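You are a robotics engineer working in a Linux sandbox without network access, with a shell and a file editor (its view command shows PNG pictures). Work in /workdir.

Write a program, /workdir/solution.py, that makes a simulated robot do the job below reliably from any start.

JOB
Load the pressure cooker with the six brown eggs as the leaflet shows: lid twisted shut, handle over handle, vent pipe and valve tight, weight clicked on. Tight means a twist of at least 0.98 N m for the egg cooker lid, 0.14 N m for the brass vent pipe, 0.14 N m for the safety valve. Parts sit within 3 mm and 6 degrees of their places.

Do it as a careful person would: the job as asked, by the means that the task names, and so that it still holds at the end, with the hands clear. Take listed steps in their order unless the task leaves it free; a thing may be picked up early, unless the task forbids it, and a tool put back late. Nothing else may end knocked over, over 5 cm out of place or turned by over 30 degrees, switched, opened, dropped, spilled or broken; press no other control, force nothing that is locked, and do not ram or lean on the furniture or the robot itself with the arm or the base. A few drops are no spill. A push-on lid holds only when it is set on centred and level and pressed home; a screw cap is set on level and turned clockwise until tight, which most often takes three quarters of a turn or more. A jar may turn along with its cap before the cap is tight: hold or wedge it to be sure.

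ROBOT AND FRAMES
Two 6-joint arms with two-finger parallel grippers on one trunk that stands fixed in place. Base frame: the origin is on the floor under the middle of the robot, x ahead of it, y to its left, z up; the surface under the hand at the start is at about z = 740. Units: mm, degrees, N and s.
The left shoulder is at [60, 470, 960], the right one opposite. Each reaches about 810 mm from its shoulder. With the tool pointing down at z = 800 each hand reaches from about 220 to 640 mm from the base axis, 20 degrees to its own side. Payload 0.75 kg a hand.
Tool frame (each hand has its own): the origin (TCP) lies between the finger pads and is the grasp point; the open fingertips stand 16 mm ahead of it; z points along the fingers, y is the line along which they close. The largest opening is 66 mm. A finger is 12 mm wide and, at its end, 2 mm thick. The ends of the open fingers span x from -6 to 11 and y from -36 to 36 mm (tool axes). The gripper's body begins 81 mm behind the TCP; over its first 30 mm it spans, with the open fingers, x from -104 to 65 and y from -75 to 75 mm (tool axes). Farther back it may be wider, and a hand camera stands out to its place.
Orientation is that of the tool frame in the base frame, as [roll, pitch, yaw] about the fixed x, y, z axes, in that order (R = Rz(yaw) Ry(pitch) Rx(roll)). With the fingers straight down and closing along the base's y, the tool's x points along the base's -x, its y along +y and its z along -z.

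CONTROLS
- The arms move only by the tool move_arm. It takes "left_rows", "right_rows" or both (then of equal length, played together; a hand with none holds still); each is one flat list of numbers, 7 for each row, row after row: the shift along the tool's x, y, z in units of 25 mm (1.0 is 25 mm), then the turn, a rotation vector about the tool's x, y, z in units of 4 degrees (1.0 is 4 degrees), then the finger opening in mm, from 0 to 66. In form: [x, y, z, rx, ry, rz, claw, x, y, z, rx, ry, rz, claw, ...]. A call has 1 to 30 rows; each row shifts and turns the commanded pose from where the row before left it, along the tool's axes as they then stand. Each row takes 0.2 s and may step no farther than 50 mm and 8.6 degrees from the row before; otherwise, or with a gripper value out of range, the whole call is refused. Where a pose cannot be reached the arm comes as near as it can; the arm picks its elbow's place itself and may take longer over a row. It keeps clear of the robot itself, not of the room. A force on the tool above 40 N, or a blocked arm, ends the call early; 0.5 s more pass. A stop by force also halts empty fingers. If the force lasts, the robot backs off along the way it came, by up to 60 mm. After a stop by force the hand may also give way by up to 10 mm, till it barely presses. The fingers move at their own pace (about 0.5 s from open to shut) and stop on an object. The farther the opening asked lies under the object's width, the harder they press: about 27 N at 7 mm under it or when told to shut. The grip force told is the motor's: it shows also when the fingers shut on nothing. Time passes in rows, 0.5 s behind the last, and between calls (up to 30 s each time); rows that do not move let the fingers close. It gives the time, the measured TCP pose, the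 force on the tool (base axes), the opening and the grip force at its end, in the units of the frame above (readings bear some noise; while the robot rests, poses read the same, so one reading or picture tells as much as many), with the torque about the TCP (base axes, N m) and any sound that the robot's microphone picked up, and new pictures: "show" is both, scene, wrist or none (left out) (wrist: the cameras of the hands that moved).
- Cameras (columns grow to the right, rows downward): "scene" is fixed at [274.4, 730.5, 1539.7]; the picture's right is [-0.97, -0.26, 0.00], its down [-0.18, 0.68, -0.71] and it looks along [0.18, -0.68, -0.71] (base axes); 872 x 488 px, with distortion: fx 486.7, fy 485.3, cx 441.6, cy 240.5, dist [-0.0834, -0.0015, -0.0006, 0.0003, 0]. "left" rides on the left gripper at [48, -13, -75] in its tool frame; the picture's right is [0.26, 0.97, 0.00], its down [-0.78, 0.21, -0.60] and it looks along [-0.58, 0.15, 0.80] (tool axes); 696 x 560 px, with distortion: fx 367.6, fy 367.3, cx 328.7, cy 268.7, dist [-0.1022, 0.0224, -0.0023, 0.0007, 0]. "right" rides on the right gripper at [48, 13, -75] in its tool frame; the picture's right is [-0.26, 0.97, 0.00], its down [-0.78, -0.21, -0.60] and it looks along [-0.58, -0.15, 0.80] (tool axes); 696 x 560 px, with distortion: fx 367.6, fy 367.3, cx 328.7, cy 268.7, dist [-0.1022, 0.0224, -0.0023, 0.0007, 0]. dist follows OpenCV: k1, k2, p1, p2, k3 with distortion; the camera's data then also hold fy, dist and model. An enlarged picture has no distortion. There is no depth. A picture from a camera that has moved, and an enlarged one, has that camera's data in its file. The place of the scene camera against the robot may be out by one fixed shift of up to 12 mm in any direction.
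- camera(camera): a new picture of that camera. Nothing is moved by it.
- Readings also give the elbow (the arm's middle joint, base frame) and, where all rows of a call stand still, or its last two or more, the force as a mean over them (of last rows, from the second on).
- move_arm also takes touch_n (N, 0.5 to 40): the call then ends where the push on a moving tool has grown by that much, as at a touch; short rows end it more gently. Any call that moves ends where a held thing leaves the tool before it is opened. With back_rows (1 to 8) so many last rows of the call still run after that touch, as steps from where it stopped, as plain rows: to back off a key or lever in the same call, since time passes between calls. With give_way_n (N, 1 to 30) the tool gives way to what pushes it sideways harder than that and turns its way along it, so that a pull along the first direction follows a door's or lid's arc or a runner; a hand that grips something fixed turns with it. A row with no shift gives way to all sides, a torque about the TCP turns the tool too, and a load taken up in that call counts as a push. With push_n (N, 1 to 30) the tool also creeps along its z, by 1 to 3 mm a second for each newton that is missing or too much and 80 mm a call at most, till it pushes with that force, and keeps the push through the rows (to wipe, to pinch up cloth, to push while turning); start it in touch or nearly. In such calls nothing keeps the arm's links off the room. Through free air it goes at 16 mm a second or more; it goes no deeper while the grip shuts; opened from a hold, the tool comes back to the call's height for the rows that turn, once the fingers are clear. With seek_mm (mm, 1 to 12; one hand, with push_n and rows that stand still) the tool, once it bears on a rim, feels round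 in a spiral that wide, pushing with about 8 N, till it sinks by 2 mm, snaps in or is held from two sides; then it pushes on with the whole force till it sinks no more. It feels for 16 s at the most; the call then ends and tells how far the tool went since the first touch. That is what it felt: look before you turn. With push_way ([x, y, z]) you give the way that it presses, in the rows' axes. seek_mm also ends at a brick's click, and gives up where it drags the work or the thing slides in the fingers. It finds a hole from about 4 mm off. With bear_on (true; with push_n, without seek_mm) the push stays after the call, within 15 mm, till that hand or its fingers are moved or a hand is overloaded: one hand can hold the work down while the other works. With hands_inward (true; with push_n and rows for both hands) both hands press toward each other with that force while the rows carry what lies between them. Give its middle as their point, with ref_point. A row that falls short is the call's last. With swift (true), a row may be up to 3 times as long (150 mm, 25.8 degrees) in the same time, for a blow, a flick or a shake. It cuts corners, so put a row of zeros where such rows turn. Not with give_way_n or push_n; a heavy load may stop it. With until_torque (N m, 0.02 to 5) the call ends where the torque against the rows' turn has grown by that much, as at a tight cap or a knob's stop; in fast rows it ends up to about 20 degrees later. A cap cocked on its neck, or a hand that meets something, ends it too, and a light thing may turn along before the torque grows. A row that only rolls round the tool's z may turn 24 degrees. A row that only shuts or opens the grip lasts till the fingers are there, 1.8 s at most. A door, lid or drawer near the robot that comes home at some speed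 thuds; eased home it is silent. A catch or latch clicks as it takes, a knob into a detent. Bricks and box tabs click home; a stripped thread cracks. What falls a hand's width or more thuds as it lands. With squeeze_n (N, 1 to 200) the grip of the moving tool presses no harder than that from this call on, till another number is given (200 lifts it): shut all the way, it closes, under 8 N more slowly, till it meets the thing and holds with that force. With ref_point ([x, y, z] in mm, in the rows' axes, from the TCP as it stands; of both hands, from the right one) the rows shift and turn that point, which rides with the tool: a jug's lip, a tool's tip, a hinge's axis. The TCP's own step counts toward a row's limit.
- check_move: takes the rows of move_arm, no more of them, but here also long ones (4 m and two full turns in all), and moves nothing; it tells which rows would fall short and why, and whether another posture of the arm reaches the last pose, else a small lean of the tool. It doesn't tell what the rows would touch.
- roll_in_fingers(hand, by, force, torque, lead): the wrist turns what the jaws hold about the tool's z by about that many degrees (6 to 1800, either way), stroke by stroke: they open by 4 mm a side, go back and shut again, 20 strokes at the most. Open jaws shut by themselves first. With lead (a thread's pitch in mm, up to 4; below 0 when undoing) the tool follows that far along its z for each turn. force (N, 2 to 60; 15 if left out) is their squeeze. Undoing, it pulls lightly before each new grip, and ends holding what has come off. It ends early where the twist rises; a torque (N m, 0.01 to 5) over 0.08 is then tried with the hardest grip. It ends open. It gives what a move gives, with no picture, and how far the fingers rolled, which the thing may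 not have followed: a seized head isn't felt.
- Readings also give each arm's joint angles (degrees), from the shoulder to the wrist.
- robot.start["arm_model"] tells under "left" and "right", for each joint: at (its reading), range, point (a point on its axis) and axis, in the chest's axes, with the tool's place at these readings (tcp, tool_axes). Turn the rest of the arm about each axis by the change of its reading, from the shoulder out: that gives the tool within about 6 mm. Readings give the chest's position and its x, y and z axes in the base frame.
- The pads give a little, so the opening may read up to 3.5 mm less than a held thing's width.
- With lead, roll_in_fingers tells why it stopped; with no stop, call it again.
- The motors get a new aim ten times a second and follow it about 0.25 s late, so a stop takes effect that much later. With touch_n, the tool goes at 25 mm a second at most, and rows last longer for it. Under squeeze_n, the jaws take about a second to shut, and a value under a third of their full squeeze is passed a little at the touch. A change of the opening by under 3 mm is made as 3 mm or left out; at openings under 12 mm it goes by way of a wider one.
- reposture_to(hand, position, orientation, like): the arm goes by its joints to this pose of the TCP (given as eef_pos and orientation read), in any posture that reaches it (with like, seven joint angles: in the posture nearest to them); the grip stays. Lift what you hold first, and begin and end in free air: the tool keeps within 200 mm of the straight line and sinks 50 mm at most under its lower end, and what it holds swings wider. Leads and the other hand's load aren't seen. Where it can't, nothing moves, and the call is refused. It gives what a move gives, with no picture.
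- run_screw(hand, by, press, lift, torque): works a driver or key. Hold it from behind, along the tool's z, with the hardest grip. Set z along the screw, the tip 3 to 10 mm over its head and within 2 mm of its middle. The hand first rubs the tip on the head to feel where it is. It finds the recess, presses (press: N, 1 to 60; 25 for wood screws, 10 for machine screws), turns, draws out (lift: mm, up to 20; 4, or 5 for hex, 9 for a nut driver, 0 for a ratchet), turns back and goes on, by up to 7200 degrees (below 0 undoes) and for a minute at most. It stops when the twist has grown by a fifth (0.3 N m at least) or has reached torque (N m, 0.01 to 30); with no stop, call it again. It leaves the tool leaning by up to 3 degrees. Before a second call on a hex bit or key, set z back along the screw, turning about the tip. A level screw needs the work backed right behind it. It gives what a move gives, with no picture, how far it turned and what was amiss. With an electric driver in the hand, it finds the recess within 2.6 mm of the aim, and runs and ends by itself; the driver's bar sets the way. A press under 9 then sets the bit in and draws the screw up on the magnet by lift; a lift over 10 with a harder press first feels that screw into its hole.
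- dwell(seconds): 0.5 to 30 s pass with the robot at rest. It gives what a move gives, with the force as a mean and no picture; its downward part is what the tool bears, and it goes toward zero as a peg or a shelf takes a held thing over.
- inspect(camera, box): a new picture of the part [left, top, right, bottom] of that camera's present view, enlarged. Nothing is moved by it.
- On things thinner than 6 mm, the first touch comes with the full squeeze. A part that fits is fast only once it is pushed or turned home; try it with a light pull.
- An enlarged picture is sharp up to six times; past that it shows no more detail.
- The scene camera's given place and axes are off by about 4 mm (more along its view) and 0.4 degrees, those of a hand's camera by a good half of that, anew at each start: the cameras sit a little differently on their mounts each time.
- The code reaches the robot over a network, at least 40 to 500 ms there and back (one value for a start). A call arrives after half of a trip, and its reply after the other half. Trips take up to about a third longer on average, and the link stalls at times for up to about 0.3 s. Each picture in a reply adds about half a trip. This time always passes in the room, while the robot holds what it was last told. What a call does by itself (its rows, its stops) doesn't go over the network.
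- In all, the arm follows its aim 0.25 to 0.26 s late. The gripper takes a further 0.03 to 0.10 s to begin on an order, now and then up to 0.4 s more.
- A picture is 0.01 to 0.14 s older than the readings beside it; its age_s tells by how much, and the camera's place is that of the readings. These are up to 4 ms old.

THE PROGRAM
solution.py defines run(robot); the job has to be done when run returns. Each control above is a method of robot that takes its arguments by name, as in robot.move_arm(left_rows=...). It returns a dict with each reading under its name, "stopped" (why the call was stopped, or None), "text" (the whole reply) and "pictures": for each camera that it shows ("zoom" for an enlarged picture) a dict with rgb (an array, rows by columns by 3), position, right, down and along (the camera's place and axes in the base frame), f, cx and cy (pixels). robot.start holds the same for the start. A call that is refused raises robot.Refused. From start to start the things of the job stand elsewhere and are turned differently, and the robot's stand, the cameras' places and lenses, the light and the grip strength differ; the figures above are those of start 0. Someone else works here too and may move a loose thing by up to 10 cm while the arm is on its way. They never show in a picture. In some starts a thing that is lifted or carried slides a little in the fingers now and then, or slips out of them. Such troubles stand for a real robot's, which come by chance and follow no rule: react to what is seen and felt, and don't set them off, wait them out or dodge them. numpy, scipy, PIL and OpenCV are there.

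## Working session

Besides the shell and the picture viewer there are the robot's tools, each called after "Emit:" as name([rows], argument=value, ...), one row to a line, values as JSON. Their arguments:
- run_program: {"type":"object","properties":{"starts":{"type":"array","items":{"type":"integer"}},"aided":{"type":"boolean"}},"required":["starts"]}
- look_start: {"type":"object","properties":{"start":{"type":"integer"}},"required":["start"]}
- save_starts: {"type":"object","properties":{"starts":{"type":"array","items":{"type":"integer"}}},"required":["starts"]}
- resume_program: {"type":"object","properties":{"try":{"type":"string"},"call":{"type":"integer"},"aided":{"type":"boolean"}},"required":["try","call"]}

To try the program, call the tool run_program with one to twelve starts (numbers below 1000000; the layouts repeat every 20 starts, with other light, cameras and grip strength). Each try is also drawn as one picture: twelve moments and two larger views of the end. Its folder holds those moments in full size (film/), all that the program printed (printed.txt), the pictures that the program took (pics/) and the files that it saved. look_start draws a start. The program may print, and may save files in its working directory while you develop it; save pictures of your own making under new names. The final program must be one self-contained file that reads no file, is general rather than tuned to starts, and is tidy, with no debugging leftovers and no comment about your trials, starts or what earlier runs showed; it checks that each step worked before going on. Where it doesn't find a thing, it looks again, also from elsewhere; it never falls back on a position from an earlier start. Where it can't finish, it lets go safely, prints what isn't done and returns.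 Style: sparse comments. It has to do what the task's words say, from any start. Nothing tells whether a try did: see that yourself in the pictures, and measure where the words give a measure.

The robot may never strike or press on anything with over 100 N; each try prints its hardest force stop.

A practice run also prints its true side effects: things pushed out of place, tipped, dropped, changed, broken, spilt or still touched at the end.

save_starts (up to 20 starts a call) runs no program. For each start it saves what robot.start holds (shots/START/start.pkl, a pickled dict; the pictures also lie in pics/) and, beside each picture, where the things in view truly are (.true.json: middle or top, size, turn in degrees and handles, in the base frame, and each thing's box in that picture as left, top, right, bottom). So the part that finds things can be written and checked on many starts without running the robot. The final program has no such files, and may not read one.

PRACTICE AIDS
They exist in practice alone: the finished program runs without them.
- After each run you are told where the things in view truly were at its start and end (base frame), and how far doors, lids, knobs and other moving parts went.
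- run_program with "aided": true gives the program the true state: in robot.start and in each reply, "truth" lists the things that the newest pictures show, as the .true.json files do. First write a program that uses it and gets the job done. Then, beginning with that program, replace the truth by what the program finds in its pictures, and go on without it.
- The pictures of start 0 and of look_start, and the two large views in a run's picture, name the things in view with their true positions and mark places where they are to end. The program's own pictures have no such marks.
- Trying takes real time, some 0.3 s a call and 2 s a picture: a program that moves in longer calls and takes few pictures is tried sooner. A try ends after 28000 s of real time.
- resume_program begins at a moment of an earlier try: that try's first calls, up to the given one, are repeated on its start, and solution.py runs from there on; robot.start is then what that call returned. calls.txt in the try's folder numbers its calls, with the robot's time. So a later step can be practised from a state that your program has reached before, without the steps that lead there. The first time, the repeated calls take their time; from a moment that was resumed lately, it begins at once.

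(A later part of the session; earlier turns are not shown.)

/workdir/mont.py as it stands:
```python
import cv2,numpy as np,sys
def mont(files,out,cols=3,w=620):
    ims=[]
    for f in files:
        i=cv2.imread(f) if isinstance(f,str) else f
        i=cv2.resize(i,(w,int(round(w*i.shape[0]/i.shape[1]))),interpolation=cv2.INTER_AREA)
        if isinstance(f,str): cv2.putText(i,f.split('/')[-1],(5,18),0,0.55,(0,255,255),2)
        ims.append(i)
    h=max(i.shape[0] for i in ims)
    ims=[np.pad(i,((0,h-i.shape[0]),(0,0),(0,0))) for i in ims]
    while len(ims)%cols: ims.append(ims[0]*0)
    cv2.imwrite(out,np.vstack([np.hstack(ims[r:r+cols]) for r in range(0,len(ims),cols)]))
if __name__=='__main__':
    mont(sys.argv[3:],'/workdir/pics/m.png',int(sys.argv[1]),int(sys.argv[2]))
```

View /workdir/runs/034_start29/film.png

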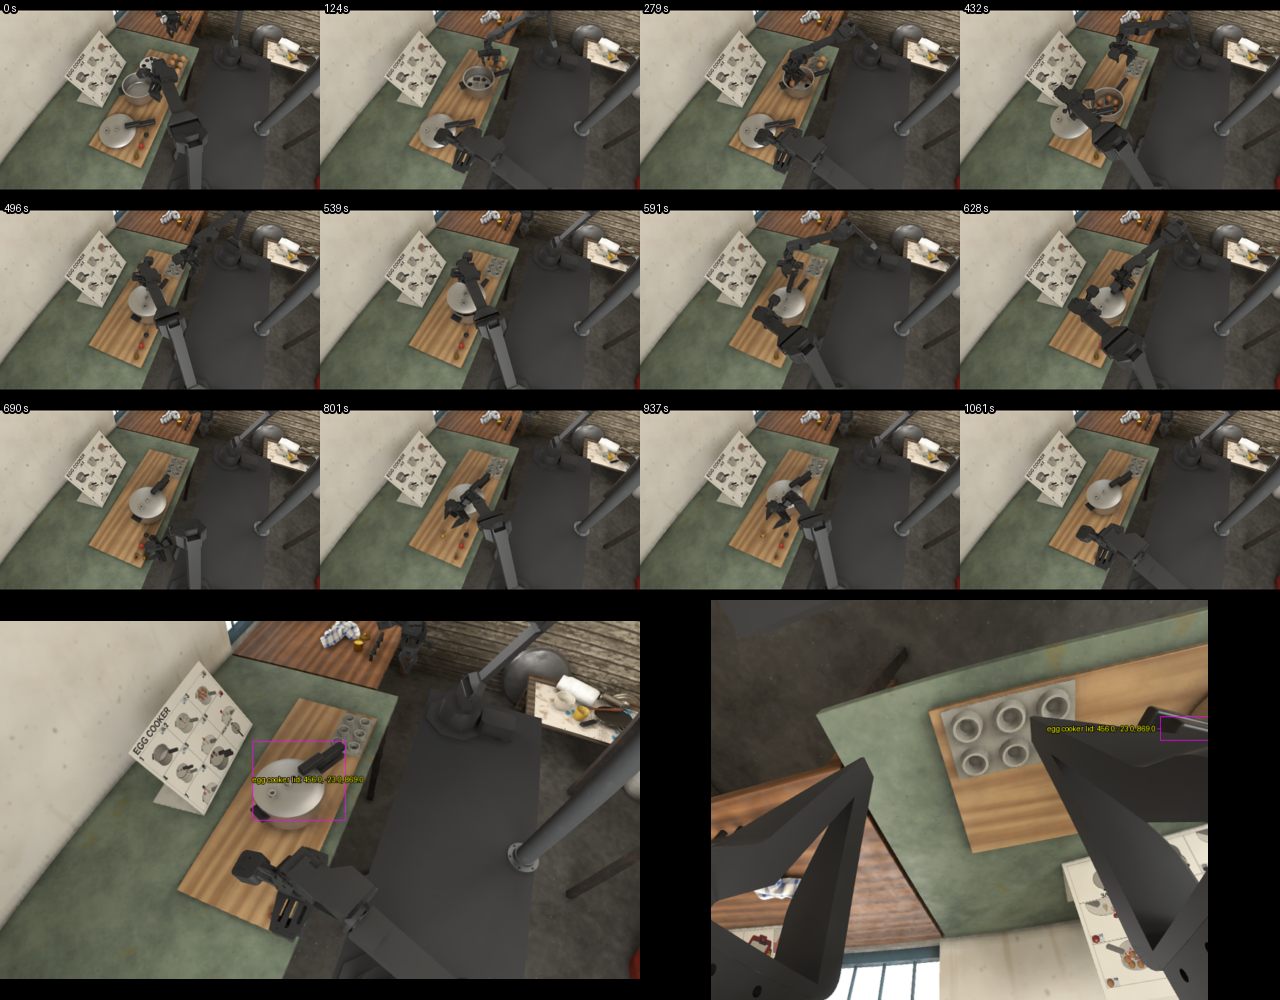

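```bash
cd /workdir; awk '/checkpoint 08/,/checkpoint 09/' runs/034_start29/log.txt | grep -v "^   \[.*\] [lr] n[0-9]" | cut -c1-330
```

```text
== checkpoint 08 call 325
  look 58 [327] right at [ 320.4 -240.5  916.3]
     NO lid 0.42/1/44 [541.8 277.1 751.8] 216.1; pot 0.82/2/323 [ 443.8 -112.6  751.9] 226.0; egg 0.72/1/54; egg 0.77/1/24; egg 0.84/1/56; egg 0.60/0/54; egg 0.76/1/28; egg 0.82/0/55
  look 59 [329] right at [ 320.  -241.6  873. ]
     pot 0.85/1/335 [ 443.9 -112.6  751.8] 225.9; egg 0.82/1/33; egg 0.79/1/42; egg 0.66/0/52; egg 0.82/0/59
   [336] r fingers 0 {'squeeze_n': 200} gap 29.7 force 31.9 at [ 321.  -239.9  827.4]
   [337] r fingers 0 {} gap 29.7 force 32.1 at [ 321.  -240.   827.3]
  look 60 [339] left at [487.2 229.9 884.8]
     lid 0.72/13/157 [545.2 274.4 751.8] 215.7; pot 0.63/0/53 [ 445.7 -114.4  751.8] 225.7; safety valve 0.79/8/71 [375.4 306.7 763.9] 0.2
  look 61 [341] left at [489.6 234.1 848.7]
     lid 0.81/9/181 [545.4 273.8 751.9] 215.7; safety valve 0.82/1/73 [375.5 306.3 763.9] 0.4
   [348] l fingers 0 {'squeeze_n': 200} gap 27.6 force 31.9 at [491.  235.1 802.4]
   [349] l fingers 0 {} gap 27.6 force 31.8 at [491.  235.1 802.4]
   NOTE gripped: lid est [545.4 273.8 752. ] yaw 215.7 tilt 0.2 [-0.2 -0.1] | true [549.9 270.6 752. ] yaw 215 tilt 0 z [752.0, 806.0] 
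  look 62 [352] left at [490.5 235.3 941.8]
     lid 0.74/0/147 [78.  -0.2 30.8] 179.8 t15.4; pot 0.60/3/24 [ 446.2 -115.   751.8] 225.6
   NOTE lifted: lid est [544.3 275.2 890.4] yaw 215.6 tilt 0.8 [ 0.7 -0.4] | true [549.9 270.6 888. ] yaw 215 tilt 1 z [888.0, 948.0] 
   [360] r fingers 56 {} gap 55.6 force 0.1 at [411.6 -99.  827.3]
  look 63 [363] right at [ 410.1  -88.  1018.9]
     lid 0.74/8/135 [78.1 -0.3 30.2] 179.5 t15.3; pot 0.90/2/244 [438.7  73.6 751.9] 260.2; rack 0.78/1/31 [439.1  74.7 755.8] 49.7; egg 0.56/0/49; egg 0.85/0/47; egg 0.76/1/80; egg 0.69/0/55; egg 0.89/0/51; egg 0.70/0/63
   NOTE slid: pot est [438.5  74.  751.8] yaw 260.2 tilt 0.3 [0.  0.3] | true [444.4  73.8 752. ] yaw 260 tilt 0 z [752.0, 852.0] 
  look 64 [366] right at [ 277.7 -123.3  982.2]
     lid 0.66/1/94 [78.1 -0.3 29.8] 179.5 t15.5; pot 0.69/3/263 [438.3  74.4 751.7] 260.1; egg 0.64/0/30; egg 0.69/0/30
  look 65 [369] left at [455.   10.8 927.6]
     lid 0.80/6/146 [78.3 -0.2 30.9] 179.9 t14.9
  look 66 [370] right at [ 277.7 -123.1  982.5]
     lid 0.67/1/165 [79.2 -0.3 32.9] 181.8 t14.8; pot 0.64/3/184 [438.   74.4 751.6] 260.1
   NOTE over: lid est [437.4  76.3 875.4] yaw 282.6 tilt 0.6 [0.4 0.4] | true [441.8  72.8 875. ] yaw 284 tilt 1 z [875.0, 932.0] 
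  look 67 [374] right at [ 277.7 -123.3  982.6]
     lid 0.68/1/169 [79.5 -0.2 33. ] 181.6 t14.7; pot 0.63/2/137 [437.9  74.2 751.6] 260.0
   NOTE close: lid est [437.7  75.9 858.3] yaw 284.9 tilt 0.4 [ 0.3 -0.2] | true [441.9  72.2 857. ] yaw 286 tilt 1 z [857.0, 915.0] 
   NOTE set down: lid est [441.1  75.  841.3] yaw 284.7 tilt 0.5 [-0.5  0.3] | true [443.9  71.2 837. ] yaw 286 tilt 2 z [837.0, 903.0] 
   [383] l fingers 50 {} gap 49.7 force 0.1 at [456.8   6.8 891.4]
  look 68 [385] right at [ 277.8 -123.3  982.5]
     lid 0.75/3/170 [440.6  77.3 841.3] 285.1; pot 0.70/1/78 [437.9  74.3 751.6] 260.0
  look 69 [386] left at [457.    6.7 967.6]
     lid 0.69/3/156 [441.   77.3 841.4] 285.5; NO pot 0.27/0/27 [438.2  74.1 751.6] 260.0
   NOTE released [-3.   2.1 89.8] 25.5: lid est [441.   77.3 841.4] yaw 285.5 tilt 0.2 [0.1 0.1] | true [443.9  73.2 842. ] yaw 286 tilt 0 z [842.0, 897.0] 
   NOTE released: pot est [438.2  74.2 751.6] yaw 260.0 tilt 0.4 [0.1 0.3] | true [444.4  73.8 752. ] yaw 260 tilt 0 z [752.0, 852.0] 
Again: the lid does not sit on the pot
   [390] r fingers 66 {} gap 65.8 force 0.1 at [ 276.6 -125.6  983.2]
   [394] l fingers 65.7 {} gap 65.5 force 0.1 at [456.4   4.4 967.2]
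  look 70 [398] left at [454.9  19.7 972.2]
     lid 0.86/3/155 [441.   77.1 841.5] 285.6
  look 71 [400] left at [456.3  16.1 927.1]
     lid 0.84/5/177 [441.1  76.9 841.6] 285.7
   [405] l fingers 0 {'squeeze_n': 200} gap 27.6 force 31.8 at [459.5  13.9 900.9]
   [406] l fingers 0 {} gap 27.6 force 32.6 at [459.6  13.9 900.9]
   NOTE gripped: lid est [441.1  76.9 841.6] yaw 285.7 tilt 0.2 [-0.1  0.2] | true [444.9  73.2 842. ] yaw 286 tilt 0 z [842.0, 897.0] 
  look 72 [409] left at [458.   16.7 956.6]
     lid 0.62/1/158 [78.9 -0.3 38.8] 180.0 t14.7
   NOTE lifted: lid est [439.3  80.3 898.8] yaw 286.1 tilt 0.2 [-0.1  0.1] | true [443.9  76.2 891. ] yaw 286 tilt 2 z [891.0, 958.0] 
  look 73 [412] right at [ 276.  -117.3  975. ]
     lid 0.51/5/166 [78.7 -0.3 39.4] 179.9 t14.2; pot 0.73/4/196 [437.   79.5 751.6] 259.0; egg 0.77/0/29; egg 0.77/0/38; egg 0.83/0/29; egg 0.66/0/41
  look 74 [415] left at [454.9  15.5 934. ]
     lid 0.77/3/160 [78.3 -0.1 40.7] 180.0 t13.7
  look 75 [416] right at [ 275.9 -116.4  975.5]
     lid 0.64/1/169 [77.  -0.3 44.1] 180.9 t13.0; pot 0.74/3/189 [435.6  77.  751.6] 259.1
   NOTE over: lid est [438.7  77.9 873.2] yaw 282.7 tilt 0.7 [0.1 0.7] | true [441.8  76.8 872. ] yaw 284 tilt 1 z [872.0, 933.0] 
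  look 76 [420] right at [ 276.  -116.3  975.8]
     lid 0.66/3/170 [76.7 -0.3 44.8] 181.4 t12.5; pot 0.66/3/146 [435.7  76.9 751.6] 258.9
   NOTE close: lid est [435.2  78.3 862.6] yaw 283.2 tilt 0.2 [0.2 0.2] | true [439.8  77.8 864. ] yaw 284 tilt 0 z [864.0, 919.0] 
   NOTE set down: lid est [437.2  78.7 840.9] yaw 283.3 tilt 0.2 [-0.1 -0.2] | true [440.8  77.8 842. ] yaw 284 tilt 0 z [842.0, 897.0] 
   [429] l fingers 50 {} gap 49.7 force 0.1 at [453.8  13.7 901.7]
  look 77 [431] right at [ 276.1 -116.3  975.8]
     lid 0.78/4/170 [438.5  76.4 838. ] 283.3; NO pot 0.49/1/100 [435.6  76.5 751.6] 258.8
  look 78 [432] left at [448.9  18.7 982.8]
     lid 0.83/15/149 [438.2  78.1 838.2] 284.0
   NOTE released [-0.3  2.8 86.6] 25.0: lid est [438.2  78.1 838.2] yaw 284.0 tilt 0.4 [-0.1  0.4] | true [440.8  77.8 842. ] yaw 284 tilt 0 z [842.0, 897.0] 
   NOTE released: pot est [435.6  78.  751.6] yaw 259.0 tilt 0.2 [-0.1  0.2] | true [440.4  77.8 752. ] yaw 260 tilt 0 z [752.0, 852.0] 
Again: the lid does not sit on the pot
   [436] r fingers 66 {} gap 65.8 force 0.0 at [ 277.7 -112.9  977.3]
   [440] l fingers 65.7 {} gap 65.5 force 0.2 at [449.2  16.9 980.8]
  look 79 [444] left at [442.7   8.  970.1]
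     lid 0.86/6/155 [438.3  78.1 838.6] 284.2; NO pot 0.27/1/31 [435.7  78.1 751.7] 259.2
  look 80 [446] left at [455.1  15.5 927. ]
     lid 0.87/11/182 [438.3  78.3 839. ] 284.2
   [452] l fingers 0 {'squeeze_n': 200} gap 27.6 force 32.2 at [454.8  14.8 890.8]
   [453] l fingers 0 {} gap 27.6 force 32.0 at [454.8  14.8 890.8]
   NOTE gripped: lid est [438.3  78.3 839. ] yaw 284.2 tilt 0.2 [-0.1  0.2] | true [440.9  77.5 842. ] yaw 285 tilt 0 z [842.0, 897.0] 
  look 81 [456] left at [456.4  14.  950.2]
     NO lid 0.47/0/148 [77.1 -0.4 32.2] 179.9 t14.8
  look 82 [457] left at [456.4  14.  950.2]
     lid 0.59/3/140 [74.7 -0.6 31.4] 179.8 t14.9
   NOTE lifted: lid est [440.1  76.  900.6] yaw 284.3 tilt 0.1 [0.  0.1] | true [443.8  75.8 892. ] yaw 284 tilt 3 z [892.0, 964.0] 
  look 83 [460] right at [ 274.  -110.7  978.6]
     NO lid 0.43/5/177 [74.8 -0.6 31.4] 179.7 t13.9; pot 0.75/2/191 [436.1  78.6 751.7] 259.1; egg 0.69/0/30; egg 0.83/0/35; egg 0.81/0/31; egg 0.52/0/46
  look 84 [463] left at [451.5  17.6 931.6]
     lid 0.54/1/141 [75.1 -0.5 31.5] 179.9 t14.6
  look 85 [464] right at [ 273.6 -110.6  978.9]
     lid 0.55/10/166 [75.2 -0.5 32.1] 179.9 t13.3; pot 0.74/3/179 [436.6  78.4 751.7] 259.0; NO egg 0.43/0/31; egg 0.57/0/31
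   NOTE over: lid est [435.   79.8 880.3] yaw 283.4 tilt 1.9 [-0.3  1.9] | true [438.8  79.8 873. ] yaw 284 tilt 3 z [873.0, 946.0] 
  look 86 [469] right at [ 274.3 -110.7  979.2]
     lid 0.53/2/171 [75.2 -0.5 32.4] 180.0 t13.1; pot 0.63/3/148 [436.6  78.4 751.7] 258.9
   NOTE close: lid est [436.1  78.7 862.9] yaw 283.3 tilt 0.1 [ 0.  -0.1] | true [439.8  77.8 860. ] yaw 284 tilt 1 z [860.0, 920.0] 
   NOTE set down: lid est [436.6  77.4 841.9] yaw 283.1 tilt 0.1 [-0.   0.1] | true [440.8  77.  842. ] yaw 283 tilt 0 z [842.0, 897.0] 
   [478] l fingers 50 {} gap 49.7 force 0.1 at [453.   13.  890.8]
  look 87 [480] right at [ 274.5 -110.7  979. ]
     lid 0.70/3/170 [438.2  76.3 839.7] 282.1; pot 0.75/1/81 [436.9  75.2 751.7] 258.3
  look 88 [481] left at [454.7  12.6 965.9]
     lid 0.84/3/165 [436.6  78.5 838.7] 283.2 t0.7
   NOTE released [ 1.2  2.2 87. ] 24.2: lid est [436.6  78.5 838.7] yaw 283.2 tilt 0.7 [-0.2  0.7] | true [440.8  77.  843. ] yaw 283 tilt 0 z [843.0, 897.0] 
   NOTE released: pot est [434.9  79.8 751.7] yaw 259.0 tilt 0.2 [-0.1  0.1] | true [441.3  76.6 752. ] yaw 259 tilt 0 z [752.0, 852.0] 
Not right: the lid does not sit on the pot
== checkpoint 09 call 483
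```

```bash
cd /workdir; python3 mont.py 2 1000 runs/034_start29/look066.jpg runs/034_start29/look068.jpg runs/034_start29/look069.jpg runs/034_start29/look077.jpg; awk '/look 71 /,/look 72 /' runs/034_start29/log.txt | cut -c1-250
```

```text
  look 71 [400] left at [456.3  16.1 927.1]
     lid 0.84/5/177 [441.1  76.9 841.6] 285.7
   [401] l n3 at [457.6  13.6 914.8] lag [ 1.   1.   3.7 -0.2 -0.3  0.3] F [ 10.2 -11.7   0.6] M [0.11, 0.08, 0.06] gap 43.8 supp -1.9
   [402] l n2 at [457.8  13.8 908.6] lag [0.8 0.7 1.8 0.1 0.2 0.1] F [ 11.3 -12.3   0.6] M [0.09, 0.06, -0.03] gap 43.8 supp -1.9
   [403] l n2 at [458.4  14.6 906.9] lag [ 0.2 -0.1 -4.5  0.2  0.2  0.1] F [ 5.5 -5.1  2. ] M [0.0, 0.06, -0.07] gap 43.8 supp -0.5
   [404] l n4 at [459.8  13.9 901.1] lag [-1.2  0.6 -6.7  0.5  0.5 -0.2] F [ 2.2 -3.3  3.2] M [0.09, 0.08, -0.01] gap 43.8 supp 0.7
   [405] l fingers 0 {'squeeze_n': 200} gap 27.6 force 31.8 at [459.5  13.9 900.9]
   [406] l fingers 0 {} gap 27.6 force 32.6 at [459.6  13.9 900.9]
   NOTE gripped: lid est [441.1  76.9 841.6] yaw 285.7 tilt 0.2 [-0.1  0.2] | true [444.9  73.2 842. ] yaw 286 tilt 0 z [842.0, 897.0] 
   [408] l n7 at [458.   16.7 956.6] lag [ 1.6 -2.9  4.5 -0.6 -0.5 -0.2] F [-11.7  12.6  -5.9] M [-0.25, -0.07, -0.06] gap 27.6
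  look 72 [409] left at [458.   16.7 956.6]
```

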